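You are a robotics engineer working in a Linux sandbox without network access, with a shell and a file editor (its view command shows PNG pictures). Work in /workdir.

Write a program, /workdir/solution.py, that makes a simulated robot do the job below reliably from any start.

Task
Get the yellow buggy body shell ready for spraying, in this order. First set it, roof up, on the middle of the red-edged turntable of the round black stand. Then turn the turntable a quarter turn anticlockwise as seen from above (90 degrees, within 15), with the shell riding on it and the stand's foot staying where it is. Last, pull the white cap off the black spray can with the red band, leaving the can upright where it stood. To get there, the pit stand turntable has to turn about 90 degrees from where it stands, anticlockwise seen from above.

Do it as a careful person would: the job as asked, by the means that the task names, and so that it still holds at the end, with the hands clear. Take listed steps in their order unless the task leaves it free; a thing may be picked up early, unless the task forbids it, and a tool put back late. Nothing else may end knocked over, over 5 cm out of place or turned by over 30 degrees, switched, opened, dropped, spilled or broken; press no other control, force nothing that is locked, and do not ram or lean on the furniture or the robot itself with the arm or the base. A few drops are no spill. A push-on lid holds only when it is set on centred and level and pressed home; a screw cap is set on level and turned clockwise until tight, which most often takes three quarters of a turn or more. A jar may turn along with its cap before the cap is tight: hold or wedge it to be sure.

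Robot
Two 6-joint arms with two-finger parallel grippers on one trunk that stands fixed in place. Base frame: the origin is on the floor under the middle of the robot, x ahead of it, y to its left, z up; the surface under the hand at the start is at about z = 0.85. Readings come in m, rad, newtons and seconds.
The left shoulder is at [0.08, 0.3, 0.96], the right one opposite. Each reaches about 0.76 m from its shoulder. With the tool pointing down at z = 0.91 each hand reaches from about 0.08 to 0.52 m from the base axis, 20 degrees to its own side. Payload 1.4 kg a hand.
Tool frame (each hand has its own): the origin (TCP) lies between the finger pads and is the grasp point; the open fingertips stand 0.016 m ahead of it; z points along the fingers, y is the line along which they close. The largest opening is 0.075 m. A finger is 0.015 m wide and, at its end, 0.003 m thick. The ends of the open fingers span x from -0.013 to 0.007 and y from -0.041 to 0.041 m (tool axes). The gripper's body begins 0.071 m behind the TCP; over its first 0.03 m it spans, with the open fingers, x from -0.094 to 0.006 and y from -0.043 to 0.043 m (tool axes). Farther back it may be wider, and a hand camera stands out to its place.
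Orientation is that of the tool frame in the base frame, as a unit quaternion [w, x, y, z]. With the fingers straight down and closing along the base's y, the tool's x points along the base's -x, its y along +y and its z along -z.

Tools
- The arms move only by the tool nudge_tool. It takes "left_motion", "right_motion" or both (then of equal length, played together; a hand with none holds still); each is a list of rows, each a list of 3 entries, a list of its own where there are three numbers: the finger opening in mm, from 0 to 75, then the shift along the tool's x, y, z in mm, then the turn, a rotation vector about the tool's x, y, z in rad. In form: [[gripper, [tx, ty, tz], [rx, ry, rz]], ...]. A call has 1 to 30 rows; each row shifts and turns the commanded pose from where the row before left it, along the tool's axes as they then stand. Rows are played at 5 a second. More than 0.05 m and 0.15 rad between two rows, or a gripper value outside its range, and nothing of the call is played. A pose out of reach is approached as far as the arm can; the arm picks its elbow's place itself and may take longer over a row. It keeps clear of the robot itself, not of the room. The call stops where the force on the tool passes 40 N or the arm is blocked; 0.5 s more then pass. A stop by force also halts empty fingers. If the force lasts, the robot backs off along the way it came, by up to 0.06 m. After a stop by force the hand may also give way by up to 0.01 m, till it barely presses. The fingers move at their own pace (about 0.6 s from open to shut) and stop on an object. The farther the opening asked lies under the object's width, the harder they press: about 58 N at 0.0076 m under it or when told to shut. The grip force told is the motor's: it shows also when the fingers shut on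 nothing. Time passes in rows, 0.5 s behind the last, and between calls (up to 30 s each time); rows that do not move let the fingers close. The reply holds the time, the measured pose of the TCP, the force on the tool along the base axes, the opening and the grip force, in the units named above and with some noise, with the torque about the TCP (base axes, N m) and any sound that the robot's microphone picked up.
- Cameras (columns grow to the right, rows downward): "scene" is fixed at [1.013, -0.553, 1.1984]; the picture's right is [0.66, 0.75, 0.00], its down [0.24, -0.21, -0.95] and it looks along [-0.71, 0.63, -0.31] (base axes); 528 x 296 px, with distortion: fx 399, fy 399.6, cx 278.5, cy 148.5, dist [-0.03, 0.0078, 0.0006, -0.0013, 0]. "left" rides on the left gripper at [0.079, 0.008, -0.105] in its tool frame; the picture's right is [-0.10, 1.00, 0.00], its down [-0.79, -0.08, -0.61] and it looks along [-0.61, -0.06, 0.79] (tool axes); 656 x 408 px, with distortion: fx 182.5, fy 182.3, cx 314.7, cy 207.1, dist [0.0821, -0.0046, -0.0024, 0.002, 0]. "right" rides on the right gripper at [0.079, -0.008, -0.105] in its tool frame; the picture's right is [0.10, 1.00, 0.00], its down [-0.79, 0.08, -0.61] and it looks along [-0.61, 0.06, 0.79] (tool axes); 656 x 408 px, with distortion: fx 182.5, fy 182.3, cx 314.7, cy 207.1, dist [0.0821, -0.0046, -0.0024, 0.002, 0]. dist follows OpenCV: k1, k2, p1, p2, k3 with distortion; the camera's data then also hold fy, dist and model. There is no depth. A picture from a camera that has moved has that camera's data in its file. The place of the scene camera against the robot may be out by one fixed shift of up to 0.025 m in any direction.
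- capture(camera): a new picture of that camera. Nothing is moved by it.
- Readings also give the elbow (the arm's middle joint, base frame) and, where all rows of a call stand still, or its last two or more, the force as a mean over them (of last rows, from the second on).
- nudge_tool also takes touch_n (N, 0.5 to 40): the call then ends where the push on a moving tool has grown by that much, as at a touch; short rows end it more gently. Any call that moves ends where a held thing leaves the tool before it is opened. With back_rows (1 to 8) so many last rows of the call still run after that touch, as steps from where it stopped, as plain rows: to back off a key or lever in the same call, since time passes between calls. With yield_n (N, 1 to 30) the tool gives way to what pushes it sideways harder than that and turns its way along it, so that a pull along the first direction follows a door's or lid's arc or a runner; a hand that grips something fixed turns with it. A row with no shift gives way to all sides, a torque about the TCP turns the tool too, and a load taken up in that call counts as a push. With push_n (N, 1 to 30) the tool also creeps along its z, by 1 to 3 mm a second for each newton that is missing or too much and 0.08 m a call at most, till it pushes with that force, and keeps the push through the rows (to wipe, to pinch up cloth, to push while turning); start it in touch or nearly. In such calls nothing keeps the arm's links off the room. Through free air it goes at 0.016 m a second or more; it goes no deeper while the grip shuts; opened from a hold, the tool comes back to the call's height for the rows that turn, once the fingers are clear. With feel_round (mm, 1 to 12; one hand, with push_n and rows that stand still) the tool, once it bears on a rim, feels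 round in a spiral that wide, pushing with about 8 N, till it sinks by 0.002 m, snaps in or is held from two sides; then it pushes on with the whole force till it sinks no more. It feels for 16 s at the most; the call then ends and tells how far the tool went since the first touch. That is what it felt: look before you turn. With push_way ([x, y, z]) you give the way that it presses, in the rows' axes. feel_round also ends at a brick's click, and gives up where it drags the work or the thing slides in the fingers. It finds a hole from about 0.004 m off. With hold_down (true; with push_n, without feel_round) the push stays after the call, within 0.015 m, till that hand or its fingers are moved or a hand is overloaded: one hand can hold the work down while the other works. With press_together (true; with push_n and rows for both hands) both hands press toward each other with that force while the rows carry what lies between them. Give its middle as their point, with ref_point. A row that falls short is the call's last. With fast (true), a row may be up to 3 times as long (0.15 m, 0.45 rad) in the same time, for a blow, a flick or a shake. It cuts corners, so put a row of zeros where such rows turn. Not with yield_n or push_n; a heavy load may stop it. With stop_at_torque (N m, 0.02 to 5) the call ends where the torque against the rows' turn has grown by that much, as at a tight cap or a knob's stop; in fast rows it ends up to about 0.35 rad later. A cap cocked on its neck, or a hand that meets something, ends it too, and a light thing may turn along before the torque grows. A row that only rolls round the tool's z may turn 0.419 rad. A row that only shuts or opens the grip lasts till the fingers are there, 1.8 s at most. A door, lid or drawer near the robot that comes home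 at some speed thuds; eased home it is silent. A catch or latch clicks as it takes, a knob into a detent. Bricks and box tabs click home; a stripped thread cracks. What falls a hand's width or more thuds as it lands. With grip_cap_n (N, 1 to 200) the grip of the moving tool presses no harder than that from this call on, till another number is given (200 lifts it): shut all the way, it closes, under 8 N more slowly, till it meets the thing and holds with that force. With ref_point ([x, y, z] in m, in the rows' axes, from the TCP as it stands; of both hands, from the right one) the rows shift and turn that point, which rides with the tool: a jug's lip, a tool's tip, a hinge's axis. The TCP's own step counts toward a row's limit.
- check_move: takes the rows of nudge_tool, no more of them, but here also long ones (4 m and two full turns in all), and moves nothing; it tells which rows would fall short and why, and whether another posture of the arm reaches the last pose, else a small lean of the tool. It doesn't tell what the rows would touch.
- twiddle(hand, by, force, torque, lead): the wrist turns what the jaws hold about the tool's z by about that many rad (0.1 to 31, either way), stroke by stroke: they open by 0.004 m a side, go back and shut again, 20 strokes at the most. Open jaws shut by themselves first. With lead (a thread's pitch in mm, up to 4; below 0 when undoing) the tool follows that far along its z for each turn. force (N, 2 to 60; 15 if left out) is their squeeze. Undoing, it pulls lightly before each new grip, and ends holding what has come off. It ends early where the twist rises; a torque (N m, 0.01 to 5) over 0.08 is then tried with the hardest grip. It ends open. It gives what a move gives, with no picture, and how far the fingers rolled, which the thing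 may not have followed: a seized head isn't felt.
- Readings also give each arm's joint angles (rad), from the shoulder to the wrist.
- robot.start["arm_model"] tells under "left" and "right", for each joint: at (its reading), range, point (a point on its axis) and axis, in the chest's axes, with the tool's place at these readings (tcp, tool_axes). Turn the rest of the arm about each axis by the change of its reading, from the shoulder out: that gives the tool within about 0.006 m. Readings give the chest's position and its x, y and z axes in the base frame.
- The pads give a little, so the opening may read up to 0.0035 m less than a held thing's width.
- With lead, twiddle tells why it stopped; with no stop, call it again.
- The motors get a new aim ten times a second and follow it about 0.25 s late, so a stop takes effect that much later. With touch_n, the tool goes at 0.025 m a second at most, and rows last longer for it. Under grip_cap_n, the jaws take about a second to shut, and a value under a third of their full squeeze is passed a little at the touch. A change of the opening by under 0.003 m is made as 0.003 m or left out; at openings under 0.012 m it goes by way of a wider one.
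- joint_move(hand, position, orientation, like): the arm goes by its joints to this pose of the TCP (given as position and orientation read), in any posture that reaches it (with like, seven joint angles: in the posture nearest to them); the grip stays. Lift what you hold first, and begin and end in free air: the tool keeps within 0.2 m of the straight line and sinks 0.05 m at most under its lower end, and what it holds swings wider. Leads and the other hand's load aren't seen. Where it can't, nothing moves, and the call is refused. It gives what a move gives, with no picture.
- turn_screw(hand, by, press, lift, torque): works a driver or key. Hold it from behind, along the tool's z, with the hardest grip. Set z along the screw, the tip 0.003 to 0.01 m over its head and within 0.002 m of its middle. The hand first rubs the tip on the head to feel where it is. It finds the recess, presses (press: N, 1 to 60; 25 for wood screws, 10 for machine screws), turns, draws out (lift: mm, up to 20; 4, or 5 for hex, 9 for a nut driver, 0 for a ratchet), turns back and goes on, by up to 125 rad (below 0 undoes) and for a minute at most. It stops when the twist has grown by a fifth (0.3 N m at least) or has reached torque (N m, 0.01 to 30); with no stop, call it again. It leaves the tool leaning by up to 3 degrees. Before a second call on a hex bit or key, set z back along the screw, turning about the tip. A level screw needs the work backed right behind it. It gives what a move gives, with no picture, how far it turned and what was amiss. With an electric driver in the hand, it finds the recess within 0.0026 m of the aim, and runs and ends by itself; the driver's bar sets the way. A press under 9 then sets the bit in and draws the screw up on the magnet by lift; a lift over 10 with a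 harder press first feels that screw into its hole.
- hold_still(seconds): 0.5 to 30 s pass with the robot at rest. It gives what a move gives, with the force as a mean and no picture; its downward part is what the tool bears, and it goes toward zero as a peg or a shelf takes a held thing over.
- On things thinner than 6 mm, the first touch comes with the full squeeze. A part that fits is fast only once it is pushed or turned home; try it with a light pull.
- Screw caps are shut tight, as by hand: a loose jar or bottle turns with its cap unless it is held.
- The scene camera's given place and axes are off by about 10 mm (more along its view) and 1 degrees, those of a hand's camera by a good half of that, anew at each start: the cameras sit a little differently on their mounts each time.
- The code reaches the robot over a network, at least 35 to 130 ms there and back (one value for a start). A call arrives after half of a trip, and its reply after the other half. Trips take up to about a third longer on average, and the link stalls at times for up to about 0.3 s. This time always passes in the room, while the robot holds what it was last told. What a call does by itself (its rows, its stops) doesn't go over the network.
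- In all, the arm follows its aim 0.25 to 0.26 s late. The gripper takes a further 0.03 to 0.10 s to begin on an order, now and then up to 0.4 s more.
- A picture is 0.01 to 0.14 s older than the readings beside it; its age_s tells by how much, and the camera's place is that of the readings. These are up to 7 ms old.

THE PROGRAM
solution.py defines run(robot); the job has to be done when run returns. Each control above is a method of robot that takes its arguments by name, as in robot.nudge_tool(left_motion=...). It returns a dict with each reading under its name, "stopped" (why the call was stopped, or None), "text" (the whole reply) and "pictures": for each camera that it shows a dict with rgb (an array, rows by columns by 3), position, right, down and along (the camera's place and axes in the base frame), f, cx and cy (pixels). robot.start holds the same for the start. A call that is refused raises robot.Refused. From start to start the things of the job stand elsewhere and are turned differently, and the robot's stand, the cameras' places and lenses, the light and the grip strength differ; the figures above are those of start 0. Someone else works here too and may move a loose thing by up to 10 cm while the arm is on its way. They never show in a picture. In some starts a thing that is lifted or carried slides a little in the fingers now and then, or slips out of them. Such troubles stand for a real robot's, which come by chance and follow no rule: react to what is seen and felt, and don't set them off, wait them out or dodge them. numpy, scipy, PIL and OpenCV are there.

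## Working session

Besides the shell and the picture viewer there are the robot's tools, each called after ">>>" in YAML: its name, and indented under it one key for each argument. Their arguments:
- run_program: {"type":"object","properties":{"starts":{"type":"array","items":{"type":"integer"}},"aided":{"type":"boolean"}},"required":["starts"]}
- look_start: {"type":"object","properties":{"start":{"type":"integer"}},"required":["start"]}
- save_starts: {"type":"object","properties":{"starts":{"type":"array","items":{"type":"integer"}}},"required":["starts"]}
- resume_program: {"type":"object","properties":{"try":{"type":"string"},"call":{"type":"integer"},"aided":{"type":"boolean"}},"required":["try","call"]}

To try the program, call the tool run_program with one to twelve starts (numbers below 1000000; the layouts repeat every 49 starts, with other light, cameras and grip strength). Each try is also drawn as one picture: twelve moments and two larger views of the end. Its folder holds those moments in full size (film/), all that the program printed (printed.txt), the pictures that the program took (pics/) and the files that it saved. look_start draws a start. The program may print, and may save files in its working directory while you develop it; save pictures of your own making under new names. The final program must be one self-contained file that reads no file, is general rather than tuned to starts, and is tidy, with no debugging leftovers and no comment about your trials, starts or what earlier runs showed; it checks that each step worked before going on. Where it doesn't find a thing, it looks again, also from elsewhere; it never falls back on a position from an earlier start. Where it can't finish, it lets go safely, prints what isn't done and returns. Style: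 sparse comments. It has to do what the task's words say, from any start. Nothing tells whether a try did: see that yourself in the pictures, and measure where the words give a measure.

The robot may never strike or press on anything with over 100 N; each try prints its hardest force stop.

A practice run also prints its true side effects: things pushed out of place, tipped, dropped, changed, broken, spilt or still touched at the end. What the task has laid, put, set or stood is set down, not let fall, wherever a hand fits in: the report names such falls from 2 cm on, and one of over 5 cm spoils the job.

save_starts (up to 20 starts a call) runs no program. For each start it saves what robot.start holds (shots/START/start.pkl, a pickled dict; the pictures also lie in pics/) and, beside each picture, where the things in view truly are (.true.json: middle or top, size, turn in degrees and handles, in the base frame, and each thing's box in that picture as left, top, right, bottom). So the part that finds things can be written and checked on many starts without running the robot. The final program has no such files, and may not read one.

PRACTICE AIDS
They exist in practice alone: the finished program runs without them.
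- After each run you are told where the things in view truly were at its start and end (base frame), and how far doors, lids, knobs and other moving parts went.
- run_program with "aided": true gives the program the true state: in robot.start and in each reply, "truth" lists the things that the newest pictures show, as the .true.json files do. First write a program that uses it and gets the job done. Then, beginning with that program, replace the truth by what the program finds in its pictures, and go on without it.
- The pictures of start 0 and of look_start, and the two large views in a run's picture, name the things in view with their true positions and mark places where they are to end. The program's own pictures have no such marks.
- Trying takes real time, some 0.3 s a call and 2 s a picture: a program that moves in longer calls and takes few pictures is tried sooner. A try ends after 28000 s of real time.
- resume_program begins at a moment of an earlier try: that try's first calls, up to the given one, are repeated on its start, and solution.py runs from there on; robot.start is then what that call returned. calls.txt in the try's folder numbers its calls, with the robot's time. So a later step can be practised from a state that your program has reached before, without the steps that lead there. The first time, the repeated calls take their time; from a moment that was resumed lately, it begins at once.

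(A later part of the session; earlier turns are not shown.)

```bash
cd /workdir; cat dev/arm.py; cat dev/dbg.py | head -70
```

```text
class Failed(Exception):
    pass


def read_pose(reply, side):
    w, x, y, z = reply[side + "_orientation"]
    return frame(Rotation.from_quat([x, y, z, w]).as_matrix(), reply[side + "_position"])


def between(A, B, u):
    return frame(A[:3, :3] @ rot(u * rotvec(A[:3, :3].T @ B[:3, :3])), A[:3, 3] + u * (B[:3, 3] - A[:3, 3]))


def apart(A, B):
    return np.linalg.norm(A[:3, 3] - B[:3, 3]), np.linalg.norm(rotvec(A[:3, :3].T @ B[:3, :3]))


def spaced(A, B, step, turn):
    d, a = apart(A, B)
    n = max(1, int(np.ceil(max(d / step, a / turn) - 1e-6)))
    return [between(A, B, i / n) for i in range(1, n + 1)]


def aim(p, tilt, heading):
    """Tool pose at p, leaning outward from straight down by tilt toward heading."""
    s, c = np.sin(tilt), np.cos(tilt)
    return frame(rotz(heading) @ np.array([[-c, 0, s], [0, 1, 0], [-s, 0, -c]]), p)


def tilt_of(T):
    return np.arccos(-T[2, 2])


def heading_of(T):
    return np.arctan2(-T[0, 1], T[1, 1])


def backed(T, distance):
    return shifted(T, -distance * T[:3, 2])


def raised(T, height):
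    return shifted(T, height * UP)


# How far the joints' readings and the arm's height may be out; and the height and turn that the mat shows.
READING_SPREAD = np.r_[np.radians([0.8, 0.6, 0.01, 0.3, 2.0, 1.5, 3.4]), 0.002]
LEVEL_SPREAD = np.r_[0.0016, np.radians([0.3, 0.3, 0.3])]


class Arm:
    """One arm. Its poses are true ones: the readings, put right by what its camera has seen of the mat."""

    def __init__(self, robot, side, latest):
        self.robot, self.side, self.latest, self.other = robot, side, latest, None
        start = robot.start
        self.kin = Kinematics(start["arm_model"][side], frame(np.array(start["chest axes"]).T, start["chest position"]))
        self.command = self.reading()
        self.grip = min(75.0, 1000 * self.opening() + 1)
        self.offsets, self.shift = np.zeros(7), np.zeros(3)
        self.clues, self.spread = [], np.diag(READING_SPREAD ** 2)
        self.lens = View(start["pictures"][side])
        self.given_mount = inv(self.reading()) @ self.lens.pose
        self.shots, self.fell_short = [], False
        self.dbg_miss = np.zeros(4)
        self.first_sight = self.sight(self.lens)

    def reading(self):
        return read_pose(self.latest, self.side)

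    def opening(self):
        return self.latest[self.side + "_opening"]

    def force(self):
        return np.array(self.latest[self.side + "_force"])

    def pose(self):
        return shifted(self.kin.turned(self.reading(), self.offsets), self.shift)

    def as_read(self, T):
        return self.kin.turned(shifted(T, -self.shift), -self.offsets)

    def joints(self, T):
        return self.kin.solve(shifted(T, -self.shift))[0]

    def room(self, T):
        return self.kin.solve(shifted(T, -self.shift), self.offsets)[1]

    def reaching(self, T, most=0.15):
        """The pose T, leaning outward by as much more as it takes to reach it."""
        leaning = (T @ frame(rot([0, -a, 0])) for a in np.arange(0, most + 0.001, 0.015))
        return next((U for U in leaning if self.room(U) > 0.1), T)

    def outward(self, p):
        return np.arctan2(*(p - self.kin.base)[1::-1])

    def balls(self, T, opening):
        return np.vstack([hand_balls(T, opening), arm_balls(self.kin.links(self.joints(T))[0] + self.shift)])

    def hidden(self, opening):
        return cv2.dilate(paint(self.lens, hand_parts(opening), self.mount), np.ones((7, 7)))

    def sight(self, view, calibrate=True):
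        if calibrate and len(self.shots) < 6:
            self.shots.append((view, self.opening()))
            self.mount = fit_mount(self.shots, self.given_mount)[0]
        camera, area = level(view, self.pose() @ self.mount)
        agrees = area > 0.006 and self.learn(camera, min(area / 0.02, 1))
        pose = self.pose() @ self.mount
        if agrees and area > 0.011:
            pose = frame(camera[:3, :3], [*pose[:2, 3], camera[2, 3]])
        self.dbg = (area, agrees)
        return Sight(view, pose, self.hidden(self.opening()), agrees and area > 0.011)

    def learn(self, camera, weight):
        """Fits the errors of the readings to this camera pose and to earlier ones; tells whether it agrees with them."""
        def miss(x):
            C = raised(self.kin.turned(self.reading(), x[:7]), x[7]) @ self.mount
            return weight * np.r_[camera[2, 3] - C[2, 3], rotvec(camera[:3, :3] @ C[:3, :3].T)] / LEVEL_SPREAD

        x, before = np.r_[self.offsets, self.shift[2]], self.pose()
        J = np.column_stack([(miss(x) - miss(x + 1e-5 * e)) / 1e-5 for e in np.eye(8)])
        self.dbg_miss = miss(x) / weight * LEVEL_SPREAD
        surprise = miss(x) @ np.linalg.solve(J @ self.spread @ J.T + np.eye(4), miss(x))
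        self.clues = self.clues[-14:] + [np.column_stack([J, miss(x) + J @ x])]
        clues = np.array(self.clues)
        for k in range(4):
            misfit = ((clues @ np.r_[x, -1]) ** 2).sum(1)
            misfit[-1] = misfit[-1] if k else surprise
            trust = 1 / (1 + misfit / 40) ** 2
            N = np.einsum("n,nai,naj->ij", trust * np.r_[np.ones(len(clues) - 1), 3], clues, clues)
            self.spread = np.linalg.inv(N[:8, :8] + np.diag(READING_SPREAD ** -2))
            x = self.spread @ N[:8, 8]
        self.offsets, self.shift[2] = x[:7], x[7]
        self.shift[:2] += (before - self.pose())[:2, 3]
        return trust[-1] > 0.4

    def look(self, calibrate=False):
        return self.sight(View(self.robot.capture(camera=self.side)["pictures"][self.side]), calibrate)

    def send(self, commands, step=0.02, turn=0.08, rest=0, **options):
        """Moves the commanded pose through these poses; gives the reason if the arm was stopped."""
        poses = [self.command]
        for T in commands:
            poses += spaced(poses[-1], T, step, turn)
        steps = [inv(A) @ B for A, B in zip(poses, poses[1:])] + [np.eye(4)] * rest
        rows = [[float(self.grip), (1000 * D[:3, 3]).tolist(), rotvec(D[:3, :3]).tolist()] for D in steps]
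        self.command = poses[-1]
        for i in range(0, len(rows), 30):
            self.latest.update(self.robot.nudge_tool(**{self.side + "_motion": rows[i:i + 30]}, **options))
            # A row that falls short ends the call, and the command stays where the arm could get to.
            short = re.search(r"out of reach.*?\(row (\d+):.*?short by ([\d.]+) m", self.latest["text"])
            self.fell_short = bool(short)
            if short:
                A, B = (poses[min(i + int(short[1]) - k, len(poses) - 1)] for k in (0, 1))
                self.command = between(A, B, min(float(short[2]) / max(apart(A, B)[0], 1e-4), 1))
            if self.latest["stopped"]:
                self.command, self.other.command = self.reading(), self.other.reading()
            elif "leant on" in self.latest["text"]:
                self.latest["stopped"] = "the arm touched something"
            if short or self.latest["stopped"]:
                break
        return self.latest["stopped"]

    def go(self, *path, **options):
        return self.send([self.as_read(T) for T in path], **options)

    def push_on(self, *path, **options):
        """Like go, but keeps the lead that the command has over the hand, as soft joints need."""
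        R = self.reading()
        lead_p, lead_R = self.command[:3, 3] - R[:3, 3], self.command[:3, :3] @ R[:3, :3].T
        lead_p *= 0.025 / max(np.linalg.norm(lead_p), 0.025)
        return self.send([frame(lead_R @ G[:3, :3], G[:3, 3] + lead_p) for G in map(self.as_read, path)], **options)

    def settle(self, T, within=0.0015, tries=4):
        for _ in range(tries):
            d, a = apart(self.pose(), T)
            if d < within and a < 0.02 or self.push_on(T, step=0.008) or self.fell_short:
                break
        return apart(self.pose(), T)[0]

    def bearing(self, R, force, lead):
        """The command that exerts this force at the read pose R, or as much of it as this lead gives."""
        return self.kin.bearing(R, force * min(1, lead / apart(R, self.kin.bearing(R, force))[0]))

    def fingers(self, width, rest=2, **options):
        self.grip = width
        self.send([], rest=rest, **options)
        return self.opening()
import pickle, time
np.set_printoptions(precision=4, suppress=True, linewidth=200)
_LOG = open('log.txt', 'w')
_SIGHTS, _TRUTH, PUSHLOG, _LAST = [], {}, False, [None]
def say(*a):
    print(*a, file=_LOG); _LOG.flush()
def st(A, tag=''):
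    say(tag, A.side, 't', A.latest['time_s'], 'p', A.pose()[:3, 3], 'lead', ((A.command[:3, 3] - A.reading()[:3, 3]) * 1000).round(1), 'F', A.force(), 'op', A.opening(), A.latest['stopped'] or '')
def _note_truth(r):
    for a in r.get('truth', []): _TRUTH[a['name']] = a
def _look(self, calibrate=False):
    r = self.robot.capture(camera=self.side); _note_truth(r)
    s = self.sight(View(r['pictures'][self.side]), calibrate)
    import re
    _SIGHTS.append(dict(side=self.side, pose=s.pose, levelled=s.levelled, mount=self.mount, opening=self.opening(), reading=self.reading(), truth=dict(_TRUTH), t=self.latest['time_s']))
    pickle.dump(_SIGHTS, open('sights.pkl', 'wb')); _LOG.write(f'#{len(_SIGHTS) - 1} ')
    _LAST[0] = s
    return s
Arm.look = _look
def _tr(name):
    if name == 'shell' and 'buggy body shell' in _TRUTH:
        t = _TRUTH['buggy body shell']; return np.array(t['centre']), t['yaw'] - 90, t['tilt']
    if name == 'stand' and 'pit stand turntable' in _TRUTH:
        t = _TRUTH['pit stand turntable']; return np.array(t['centre']), t['now'], 0
    if name == 'can' and 'red spray paint can' in _TRUTH:
        t = _TRUTH['red spray paint can']; return np.array(t['centre']), 0, t['tilt']
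def dbg_spot(job, name, T):
    t = _tr(name)
    if T is None: say('  spot', name, 'MISS')
    else: say('  spot', name, T[:3, 3].round(4), round(np.degrees(yaw(T)), 1), '' if t is None else f'| err {(1000 * (T[:2, 3] - t[0][:2])).round(1)} {np.degrees(wrap(yaw(T) - np.radians(t[1]))):.1f} tilt {t[2]}')
def _aided(job): return 'truth' in job.robot.start
def dbg_watch(job, S, F, Q, share, counts):
    P = job.things['stand']; D = inv(S) @ shifted(F, (P - Q)[:3, 3] * [1, 1, 0]); t, u = _tr('shell'), _tr('stand')
    true = '' if t is None else f'| true {(1000 * (apply(inv(S), t[0] + (P[:3, 3] - u[0]) * [1, 1, 0]) - [0, 0, .022])).round(1)} tilt {t[2]} yaw {np.degrees(wrap(np.radians(t[1]) - yaw(S))):.1f}'
    say('  watch op', job.right.opening(), 'share', round(share, 2), counts.tolist(), 'stand', (1000 * (Q - P)[:2, 3]).round(1), 'miss', (1000 * D[:3, 3]).round(1), np.degrees(rotvec(D[:3, :3])).round(1), true)
def dbg_offset(job):
    a, b = _tr('shell'), _tr('stand')
    if a and b: say('TRUE OFFSET', (1000 * rotz(-np.radians(a[1])) @ (b[0] - a[0]))[:2].round(1), 'rel', round((a[1] - b[1]) % 180), 'tilt', a[2])
def dbg_push(job, arm, T):
    say('  push err', (1000 * (arm.pose() - T)[:3, 3]).round(1), 'F', arm.force(), 'finger at', np.degrees(np.arctan2(*(T - job.things['stand'])[1::-1, 3])).round(1))
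    if _aided(job) and PUSHLOG: _note_truth(job.robot.capture(camera='scene')); say('      plate', _tr('stand')[:2])
def dbg_can(job):
    if _aided(job):
        _note_truth(job.robot.capture(camera='scene'))
        say('  truth', [(_TRUTH[n]['centre'], _TRUTH[n]['tilt']) for n in ('red spray paint can', 'lid') if n in _TRUTH])
_DUMPS = [0]
def dbg_dump(job):
    _DUMPS[0] += 1; say('DUMP', _DUMPS[0])
    z = {a.side: {k: a.__dict__[k] for k in ('offsets', 'shift', 'clues', 'spread', 'mount', 'command')} for a in (job.left, job.right)}
    z.update(bench={k: job.bench.__dict__[k] for k in ('things', 'eyes', 'bare', 'left_end')}, latest={k: v for k, v in job.left.latest.items() if k != 'pictures'}, can_home=job.can_home)
    pickle.dump(z, open(f'dump_{_DUMPS[0]}.pkl', 'wb'))
_send = Arm.send
SENDLOG = False
def _logged_send(self, commands, *a, **k):
    r = _send(self, commands, *a, **k)
    notes = [l for l in self.latest['text'].split('\n') if not l.startswith(('time_s', 'left_', 'right_', 'chest', 'left joints', 'right joints', 'stops so far'))]
    lag = apart(self.command, self.reading())
    if notes or SENDLOG or lag[0] > 0.04: say('   SEND', self.side, self.latest['time_s'], 'lead', ((self.command - self.reading())[:3, 3] * 1000).round(1), round(lag[1], 3), '|', ' / '.join(notes)[:300])
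    return r
Arm.send = _logged_send
def dbg_drop(job, high, over): pass
def dbg_relook(job, C):
    sight = job.look(job.right)
    F = track_can(sight, C)
    axes = rotz(np.arctan2(*(C - sight.pose)[1::-1, 3]))
    say('  relook', None if F is None else ((1000 * (apply(F, UP * CAP_HOLD) - C[:3, 3]) @ axes)[:2].round(1), np.degrees(F[:3, 2] @ axes)[:2].round(1)))
```

```bash
cd /workdir; for f in kin cam weave edges hand body; do echo "#### $f"; cat dev/$f.py | cut -c1-220; done
```

```text
#### kin
import numpy as np
from scipy.spatial.transform import Rotation

UP = np.array([0.0, 0.0, 1.0])
STIFFNESS = np.array([80, 80, np.inf, 80, 10, 10, 10])


def unit(v):
    v = np.asarray(v, float)
    return v / np.linalg.norm(v)


def rot(v):
    return Rotation.from_rotvec(v).as_matrix()


def rotvec(R):
    return Rotation.from_matrix(R).as_rotvec()


def rotz(a):
    c, s = np.cos(a), np.sin(a)
    return np.array([[c, -s, 0], [s, c, 0], [0, 0, 1.0]])


def wrap(a):
    return (a + np.pi) % (2 * np.pi) - np.pi


def frame(R=None, p=None):
    T = np.eye(4)
    if R is not None:
        T[:3, :3] = R
    if p is not None:
        T[:3, 3] = p
    return T


def inv(T):
    return frame(T[:3, :3].T, -T[:3, :3].T @ T[:3, 3])


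def apply(T, P):
    return np.asarray(P) @ T[:3, :3].T + T[:3, 3]


def shifted(T, v):
    return frame(T[:3, :3], T[:3, 3] + np.asarray(v))


def yaw(T):
    return np.arctan2(T[1, 0], T[0, 0])


def across(A, B):
    return np.hypot(*(A[:2, 3] - B[:2, 3]))


class Kinematics:
    """Closed-form model of one arm, taken from the robot's own description of it."""

    def __init__(self, model, chest):
        self.at = np.array(model["at"])
        self.range = np.array(model["range"])
        P = apply(chest, model["point"])
        A = np.array(model["axis"]) @ chest[:3, :3].T
        tcp = apply(chest, model["tcp"])
        axes = chest[:3, :3] @ np.array(model["tool_axes"]).T
        self.base = np.array([P[0, 0], P[0, 1], P[1, 2]])
        side = unit(A[1])
        ahead = np.cross(side, UP)
        self.azimuth = np.arctan2(ahead[1], ahead[0])
        wrist = P[6] + A[6] * np.dot(P[5] - P[6], A[6])
        self.lead = np.dot(P[1] - self.base, ahead)
        links = [P[3] - P[1], P[4] - P[3], wrist - P[4]]
        self.length = np.array([np.hypot(v @ ahead, v[2]) for v in links])
        self.offset = (tcp - wrist) @ axes
        self.sign = np.array([np.sign(A[0, 2]), 1, 0, 1, 1, np.sign(A[5] @ ahead), np.sign(A[6] @ axes[:, 2])])
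        pitch = [np.arctan2(v @ ahead, v[2]) for v in links]
        self.bend = wrap(self._split(axes, self.azimuth)[0] - pitch[2])
        _, swing, roll = self._split(axes, self.azimuth)
        self.zero = np.array([self.azimuth, pitch[0], 0, pitch[1] - pitch[0], wrap(pitch[2] - pitch[1]), swing, roll])

    @staticmethod
    def _split(R, azimuth):
        M = rotz(-azimuth) @ R
        pitch = np.arctan2(M[0, 2], M[2, 2]) % (2 * np.pi)
        swing = np.arcsin(np.clip(M[1, 2], -1, 1))
        return pitch, swing, np.arctan2(M[1, 0], M[1, 1])

    def solve(self, T, offsets=0.0):
        """Joint angles for a tool pose and the least distance (rad) of their readings from a limit; below 0 if out of reach."""
        w = T[:3, 3] - T[:3, :3] @ self.offset - self.base
        azimuth = np.arctan2(w[1], w[0])
        pitch, swing, roll = self._split(T[:3, :3], azimuth)
        pitch -= self.bend
        a, b, c = self.length
        r = np.hypot(w[0], w[1]) - self.lead - c * np.sin(pitch)
        h = w[2] - c * np.cos(pitch)
        cos_elbow = (r * r + h * h - a * a - b * b) / (2 * a * b)
        elbow = np.arccos(np.clip(cos_elbow, -1, 1))
        upper = np.arctan2(r, h) - np.arctan2(b * np.sin(elbow), a + b * np.cos(elbow))
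        angles = np.array([azimuth, upper, 0, elbow, pitch - upper - elbow, swing, roll])
        q = self.at + self.sign * wrap(angles - self.zero)
        room = np.delete(np.minimum(q - offsets - self.range[:, 0], self.range[:, 1] - q + offsets), 2).min()
        return q, min(room, 5 * (np.hypot(w[0], w[1]) - 0.16), elbow - 0.25 if cos_elbow < 1 else 0.75 - cos_elbow)

    def links(self, q):
        """Places of shoulder, elbow, wrist pitch joint and wrist centre, and the joints' plain angles."""
        g = self.zero + self.sign * (np.asarray(q) - self.at)
        ahead, pitch = rotz(g[0])[:, 0], np.cumsum(g[[1, 3, 4]])[:, None]
        steps = self.length[:, None] * (ahead * np.sin(pitch) + UP * np.cos(pitch))
        return np.cumsum([self.base + ahead * self.lead, *steps], axis=0), g

    def tool(self, q):
        places, g = self.links(q)
        R = rotz(g[0]) @ rot([0, g[[1, 3, 4]].sum() + self.bend, 0]) @ rot([-g[5], 0, 0]) @ rotz(g[6])
        return frame(R, places[-1] + R @ self.offset)

    def turned(self, T, angles):
        """The pose that the tool comes to from T when the joints turn by these angles."""
        q = self.solve(T)[0]
        return self.tool(q + angles) @ inv(self.tool(q)) @ T

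    def bearing(self, T, force):
        """The pose to command so that the soft joints rest at T and exert this force there."""
        q = self.solve(T)[0]
        lever = np.array([self.tool(q + e * 1e-5)[:3, 3] - self.tool(q)[:3, 3] for e in np.eye(7)]) / 1e-5
        return self.turned(T, lever @ force / STIFFNESS)
#### cam
class View:
    """One picture with its lens; pose maps camera axes (right, down, along) into the base frame."""

    def __init__(self, pic):
        self.rgb = np.ascontiguousarray(pic["rgb"])
        self.gray = np.log(self.rgb.astype(np.float32).mean(2) + 8)
        self.f = np.array([pic["f"], pic.get("fy", pic["f"])])
        self.c = np.array([pic["cx"], pic["cy"]])
        self.dist = np.array(pic.get("dist", np.zeros(5)), float)
        R = Rotation.from_matrix(np.column_stack([pic["right"], pic["down"], pic["along"]])).as_matrix()
        self.pose = frame(R, pic["position"])
        self.size = np.array(self.rgb.shape[1::-1])
        corners = np.array([[0, 0], [0, 1], [1, 0], [1, 1]]) * self.size
        self.limit = 1.1 * (self.normal(corners) ** 2).sum(-1).max()

    def _distort(self, x, y):
        k1, k2, p1, p2, k3 = self.dist
        r2 = x * x + y * y
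        g = 1 + r2 * (k1 + r2 * (k2 + r2 * k3))
        return x * g + 2 * p1 * x * y + p2 * (r2 + 2 * x * x), y * g + p1 * (r2 + 2 * y * y) + 2 * p2 * x * y

    def normal(self, px):
        goal = (np.asarray(px, float) - self.c) / self.f
        n = goal.copy()
        for _ in range(25):
            n += 0.7 * (goal - np.stack(self._distort(n[..., 0], n[..., 1]), -1))
        return n

    def project(self, P, pose=None):
        """Pixels of points; those behind or far beside the camera land outside the picture."""
        C = apply(inv(self.pose if pose is None else pose), P)
        z = np.maximum(C[..., 2], 1e-4)
        x, y = C[..., 0] / z, C[..., 1] / z
        shrink = np.sqrt(np.minimum(1, self.limit / (x * x + y * y + 1e-12)))
        return np.stack(self._distort(x * shrink, y * shrink), -1) * self.f + self.c

    def rays(self, px, pose=None):
        n = self.normal(px)
        return np.concatenate([n, np.ones_like(n[..., :1])], -1) @ (self.pose if pose is None else pose)[:3, :3].T

    def on_plane(self, px, z, pose=None):
        o = (self.pose if pose is None else pose)[:3, 3]
        d = self.rays(px, pose)
        return o + d * ((z - o[2]) / np.minimum(d[..., 2:], -1e-3))

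    def inside(self, px, margin=2):
        return ((px >= margin) & (px <= self.size - 1 - margin)).all(-1)


def sample(image, px, border=0):
    px = np.asarray(px, np.float32)
    flat = px.reshape(-1, 2)
    pad = 256 - len(flat) % 256
    grid = np.concatenate([flat, np.zeros((pad, 2), np.float32)]).reshape(-1, 256, 2)
    out = cv2.remap(image, grid, None, cv2.INTER_LINEAR, borderMode=cv2.BORDER_CONSTANT, borderValue=border)
    return out.reshape((-1,) + image.shape[2:])[:len(flat)].reshape(px.shape[:-1] + image.shape[2:])
#### weave
TABLE = 0.85
CELL = 0.002
WEAVE = np.array([[80.4, -27.3], [27.3, 80.4]])


def weave(view, pose, P, seen, blur):
    """On a level grid of points: the two waves of the mat's check, and how surely they are there."""
    px = view.project(P, pose)
    seen = (seen & view.inside(px)).astype(np.float32)
    smooth = lambda a, s: cv2.GaussianBlur(a.astype(np.float32), (0, 0), s / CELL)
    flat = sample(view.gray, px)
    detail = (flat - smooth(flat * seen, 0.005) / (smooth(seen, 0.005) + 1e-6)) * seen
    energy = np.sqrt(smooth(detail ** 2, blur)) + 0.02
    phases = [2 * np.pi * P[..., :2] @ k for k in WEAVE]
    Z = [(smooth(detail * np.cos(a), blur) - 1j * smooth(detail * np.sin(a), blur)) / energy for a in phases]
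    return Z, np.clip((np.minimum(abs(Z[0]), abs(Z[1])) - 0.15) / 0.15, 0, 1) * seen


def grid(x, y, z=TABLE):
    X, Y = np.meshgrid(x, y, indexing="ij")
    return np.dstack([X, Y, np.full_like(X, z)])


MAT_X, MAT_Y = np.arange(0.2, 0.9, CELL), np.arange(-0.75, 0.65, CELL)
CELLS = grid(MAT_X, MAT_Y)


def on_map(P):
    """Column and row of points in a map of the cells."""
    return (P[..., 1::-1] - [MAT_Y[0], MAT_X[0]]) / CELL


def weave_terms(view, pose, reach, blur, lag):
    """Phase drift of the mat's check between pairs of places, as seen from this pose."""
    half = min(reach * (pose[2, 3] - TABLE), 0.36)
    g = np.arange(-half, half, CELL)
    P = grid(pose[0, 3] + g, pose[1, 3] + g)
    Z, trust = weave(view, pose, P, np.hypot(g[:, None], g) < half, blur)
    every = (slice(None, None, 3),) * 2
    d, trust = (P - pose[:3, 3])[every], trust[every]
    slide = np.stack([np.cross(e, d) for e in np.eye(3)] + [np.broadcast_to(UP, d.shape)], -2)
    slide = slide[..., :2] - slide[..., 2:] * (d[..., :2] / d[..., 2:])[..., None, :]
    n = max(1, round(lag / CELL / 3))
    rows = []
    for k, z in zip(WEAVE, Z):
        z, J = z[every], slide @ k
        for a, b in ((np.s_[n:, :], np.s_[:-n, :]), (np.s_[:, n:], np.s_[:, :-n])):
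            w = trust[a] * trust[b]
            m = w > 0
            rows.append(np.column_stack([(J[a] - J[b])[m], np.angle(z[a] * z[b].conj())[m] / (2 * np.pi), w[m]]))
    return np.concatenate(rows), trust.sum() * (3 * CELL) ** 2


def level(view, pose):
    """The camera's true tilt, heading and height, from the check of the mat; and the area that told it."""
    pose, done = pose.copy(), np.zeros(4)
    prior = np.diag(1 / np.array([0.06, 0.06, 0.06, 0.012]) ** 2)
    for reach, blur, lag in [(1.6, 0.006, 0.006)] * 2 + [(2.2, 0.007, 0.012)] * 2 + [(2.8, 0.009, 0.03)] * 2 + [(2.8, 0.009, 0.06)] * 2:
        rows, area = weave_terms(view, pose, reach, blur, lag)
        J, drift, w = rows[:, :4], rows[:, 4], rows[:, 5]
        spread = 0.012 * np.sqrt(lag / 0.001)
        step = np.zeros(4)
        for _ in range(4):
            k = w / (1 + ((drift - J @ step) / (2 * spread)) ** 2) / spread ** 2 / 30
            step = np.linalg.solve((J.T * k) @ J + prior, (J.T * k) @ drift - prior @ done)
        done += step
        pose = frame(rot(step[:3]) @ pose[:3, :3], pose[:3, 3] + UP * step[3])
    return pose, area
#### edges
def nudge(T, x):
    return frame(rot(x[3:6]) @ T[:3, :3], T[:3, 3] + x[:3])


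def slopes(image, px, normal, span, soft):
    t = np.arange(-span - 2, span + 2.01, 0.5)
    tangent = normal[:, ::-1] * [1, -1]
    line = px[:, None] + normal[:, None] * t[:, None]
    profile = sum(sample(image, line + s * tangent[:, None]) for s in (-1, 0, 1)) / 3
    return t[3:-3], -gaussian_filter1d(profile, 2 * soft, axis=1, order=1)[:, 3:-3] * 5 * soft


def crests(t, drop, span):
    i = 1 + np.argmax((drop * (1 - 0.4 * (t / span) ** 2))[:, 1:-1], axis=1)
    a, b, c = (drop[np.arange(len(drop)), i + k] for k in (-1, 0, 1))
    return t[i] + 0.25 * np.clip((a - c) / np.minimum(a - 2 * b + c, -1e-9), -1, 1), b


def find_edges(image, px, normal, span, soft=0.8):
    """Along each outward normal: offset (px) and height of the clearest drop of the image."""
    return crests(*slopes(image, px, normal, span, soft), span)


def find_line(image, px, normal, span):
    """The same for one straight edge of any colours through all the points."""
    t, drop = slopes(image, px, normal, span, 0.8)
    return crests(t, np.tile(abs(np.median(drop, axis=0)).mean(-1), (len(px), 1)), span)


def fit_step(pixels, x, goal, normal, weight, sigma, scale):
    """Robust Gauss-Newton: the parameters, near 0 by sigma, that bring pixels(x) onto the edges at goal."""
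    across = lambda x: ((pixels(x) - goal) * normal).sum(1)
    r = across(x)
    J = np.column_stack([(across(x + e * 1e-5) - r) / 1e-5 for e in np.eye(len(x))])
    prior = np.diag(1 / np.asarray(sigma) ** 2)
    step = np.zeros(len(x))
    for _ in range(6):
        w = weight / (1 + ((r + J @ step) / scale) ** 2) ** 2 / scale ** 2
        step = -np.linalg.solve((J.T * w) @ J + prior, (J.T * w) @ r + prior @ x)
    return x + step, r + J @ step
#### hand
FINGER = np.array([[6.5, 1.7, 16.0], [5.1, 7.7, -11.0], [6.1, 22.9, -50.6], [7.6, 22.2, -57.2],
                   [0.5, 1.0, 17.3], [-7.3, 0.0, 12.6], [-38.9, 1.6, -23.0]]) / 1000
FINGER_EDGES = [(0, 1, 5, 1), (1, 2, 14, 1), (2, 3, 3, 1), (4, 5, 3, -1), (5, 6, 12, -1)]
FINGER_ROOT = np.array([[8, 0, -70], [8, 25, -70], [-70, 0, -62], [-70, 25, -66]]) / 1000


def box(x, y, z):
    return np.array([[a, b, c] for a in x for b in y for c in z], float)


def hand_parts(opening):
    """Convex pieces of a gripper, in its tool frame."""
    finger = np.vstack([FINGER, FINGER_ROOT]) + [0, opening / 2, 0]
    rail = box((-0.094, 0.008), (-0.055, 0.055), (-0.059, -0.1))
    motor = box((-0.08, -0.008), (-0.036, 0.036), (-0.1, -0.17))
    return [finger, finger * [1, -1, 1], rail, motor]


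def paint(view, parts, pose, mask=None, zoom=1):
    if mask is None:
        mask = np.zeros(view.size[::-1] * zoom, np.uint8)
    for P in parts:
        px = (view.project(P, pose) + 0.5) * zoom - 0.5
        cv2.fillConvexPoly(mask, cv2.convexHull(np.round(px * 8).astype(np.int32)), 1, shift=3)
    return mask


def finger_outline(view, opening, mount):
    P, D = [], []
    for s in (1, -1):
        for a, b, n, way in FINGER_EDGES:
            d = FINGER[b] - FINGER[a]
            P.append((FINGER[a] + d * (np.arange(n)[:, None] + 0.5) / n + [0, opening / 2, 0]) * [1, s, 1])
            D.append(np.tile(d * [s, 1, s] * way, (n, 1)))
    P, D = np.vstack(P), np.vstack(D)
    px = view.project(P, mount)
    along = view.project(P + 0.01 * D, mount) - px
    return P, px, along[:, ::-1] * [1, -1] / np.linalg.norm(along, axis=1, keepdims=True)


def fit_mount(shots, mount):
    """Where the camera really sits on the hand, from the outline of the open fingers in its pictures."""
    dark = [-np.log(cv2.GaussianBlur(v.rgb.astype(np.float32).mean(2), (0, 0), 0.5) + 12) for v, _ in shots]
    g = np.arange(-0.02, 0.0201, 0.002)
    shifts = np.stack(np.meshgrid(g, g, g), -1).reshape(-1, 3)
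    score = 0
    for (view, opening), image in zip(shots, dark):
        P, _, n = finger_outline(view, opening, mount)
        px = view.project(P - shifts[:, None], mount)
        score += np.clip(sample(image, px - 2.5 * n) - sample(image, px + 2.5 * n), -0.3, 0.6).mean(1)
    x = np.r_[shifts[score.argmax()], 0, 0, 0]
    for span in (5, 4, 3, 3):
        found = []
        for (view, opening), image in zip(shots, dark):
            P, px, n = finger_outline(view, opening, nudge(mount, x))
            d, height = find_edges(image, px, n, span, 1.0)
            found.append((P, px + n * d[:, None], n, np.clip(height / 0.5, 0, 1)))
        P, goal, n, w = (np.concatenate(a) for a in zip(*found))
        x, r = fit_step(lambda x: view.project(P, nudge(mount, x)), x, goal, n, w, [0.006] * 3 + [0.006] * 3, 1.0)
    return nudge(mount, x), np.mean((abs(r) < 1) & (w > 0.3))
#### body
def strung(a, b, gap):
    a, b = np.array(a, float), np.array(b, float)
    return a + (b - a) * np.linspace(0, 1, int(np.ceil(np.linalg.norm((b - a)[:3]) / gap)) + 1)[:, None]


def beads(*corners, gap=6):
    """Balls (x, y, z, radius, given in mm) along a line through these corners."""
    return np.vstack([strung(a, b, gap) for a, b in zip(corners, corners[1:])]) / 1000


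FINGER_BALLS = np.vstack([
    beads((-6, 1, 12, 1), (0, 1, 16, 1), (5, 1, 15, 1), (3, 4, -11, 4), gap=4),
    beads((3, 4, -11, 4), (0, 16, -50, 7)), beads((0, 3, -11, 3), (2, 4, -52, 4), gap=10),
    beads((-6, 1, 12, 1), (-37, 3, -23, 3), gap=4), beads((-37, 3, -23, 3), (-58, 4, -42, 4), (-88, 5, -53, 5)),
    beads((-14, 5, -14, 5), (-26, 10, -48, 11), gap=10)])
BODY_BALLS = np.vstack([beads((-2, y, -69, 10), (-84, y, -69, 10), gap=14) for y in (-38, -13, 13, 38)]
                       + [beads((-44, 0, -95, 31), (-44, 0, -175, 31), gap=20), beads((-82, -12, -88, 14), (-82, 12, -88, 14), gap=12),
                          beads((-15, 0, -124, 6), (80, 0, -117, 9), gap=12), beads((84, -8, -112, 15), (84, 8, -112, 15), gap=16)])


def moved(T, balls):
    return np.column_stack([apply(T, balls[:, :3]), balls[:, 3]])


def hand_balls(T, opening):
    finger = FINGER_BALLS + [0, opening / 2, 0, 0]
    return moved(T, np.vstack([finger, finger * [1, -1, 1, 1], BODY_BALLS]))


def arm_balls(joints):
    """Balls along the forearm and round the wrist's motor, which stands out square to its last link."""
    shoulder, elbow, pitch, wrist = joints
    motor = wrist + 0.062 * unit(np.cross(wrist - pitch, np.cross(UP, wrist - shoulder)))
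    centres = np.vstack([np.linspace(elbow, pitch, 7), np.linspace(pitch, wrist, 3), np.linspace(wrist, motor, 3), motor + (pitch - wrist) / 4])
    return np.column_stack([centres, np.full(len(centres), 0.041)])
```

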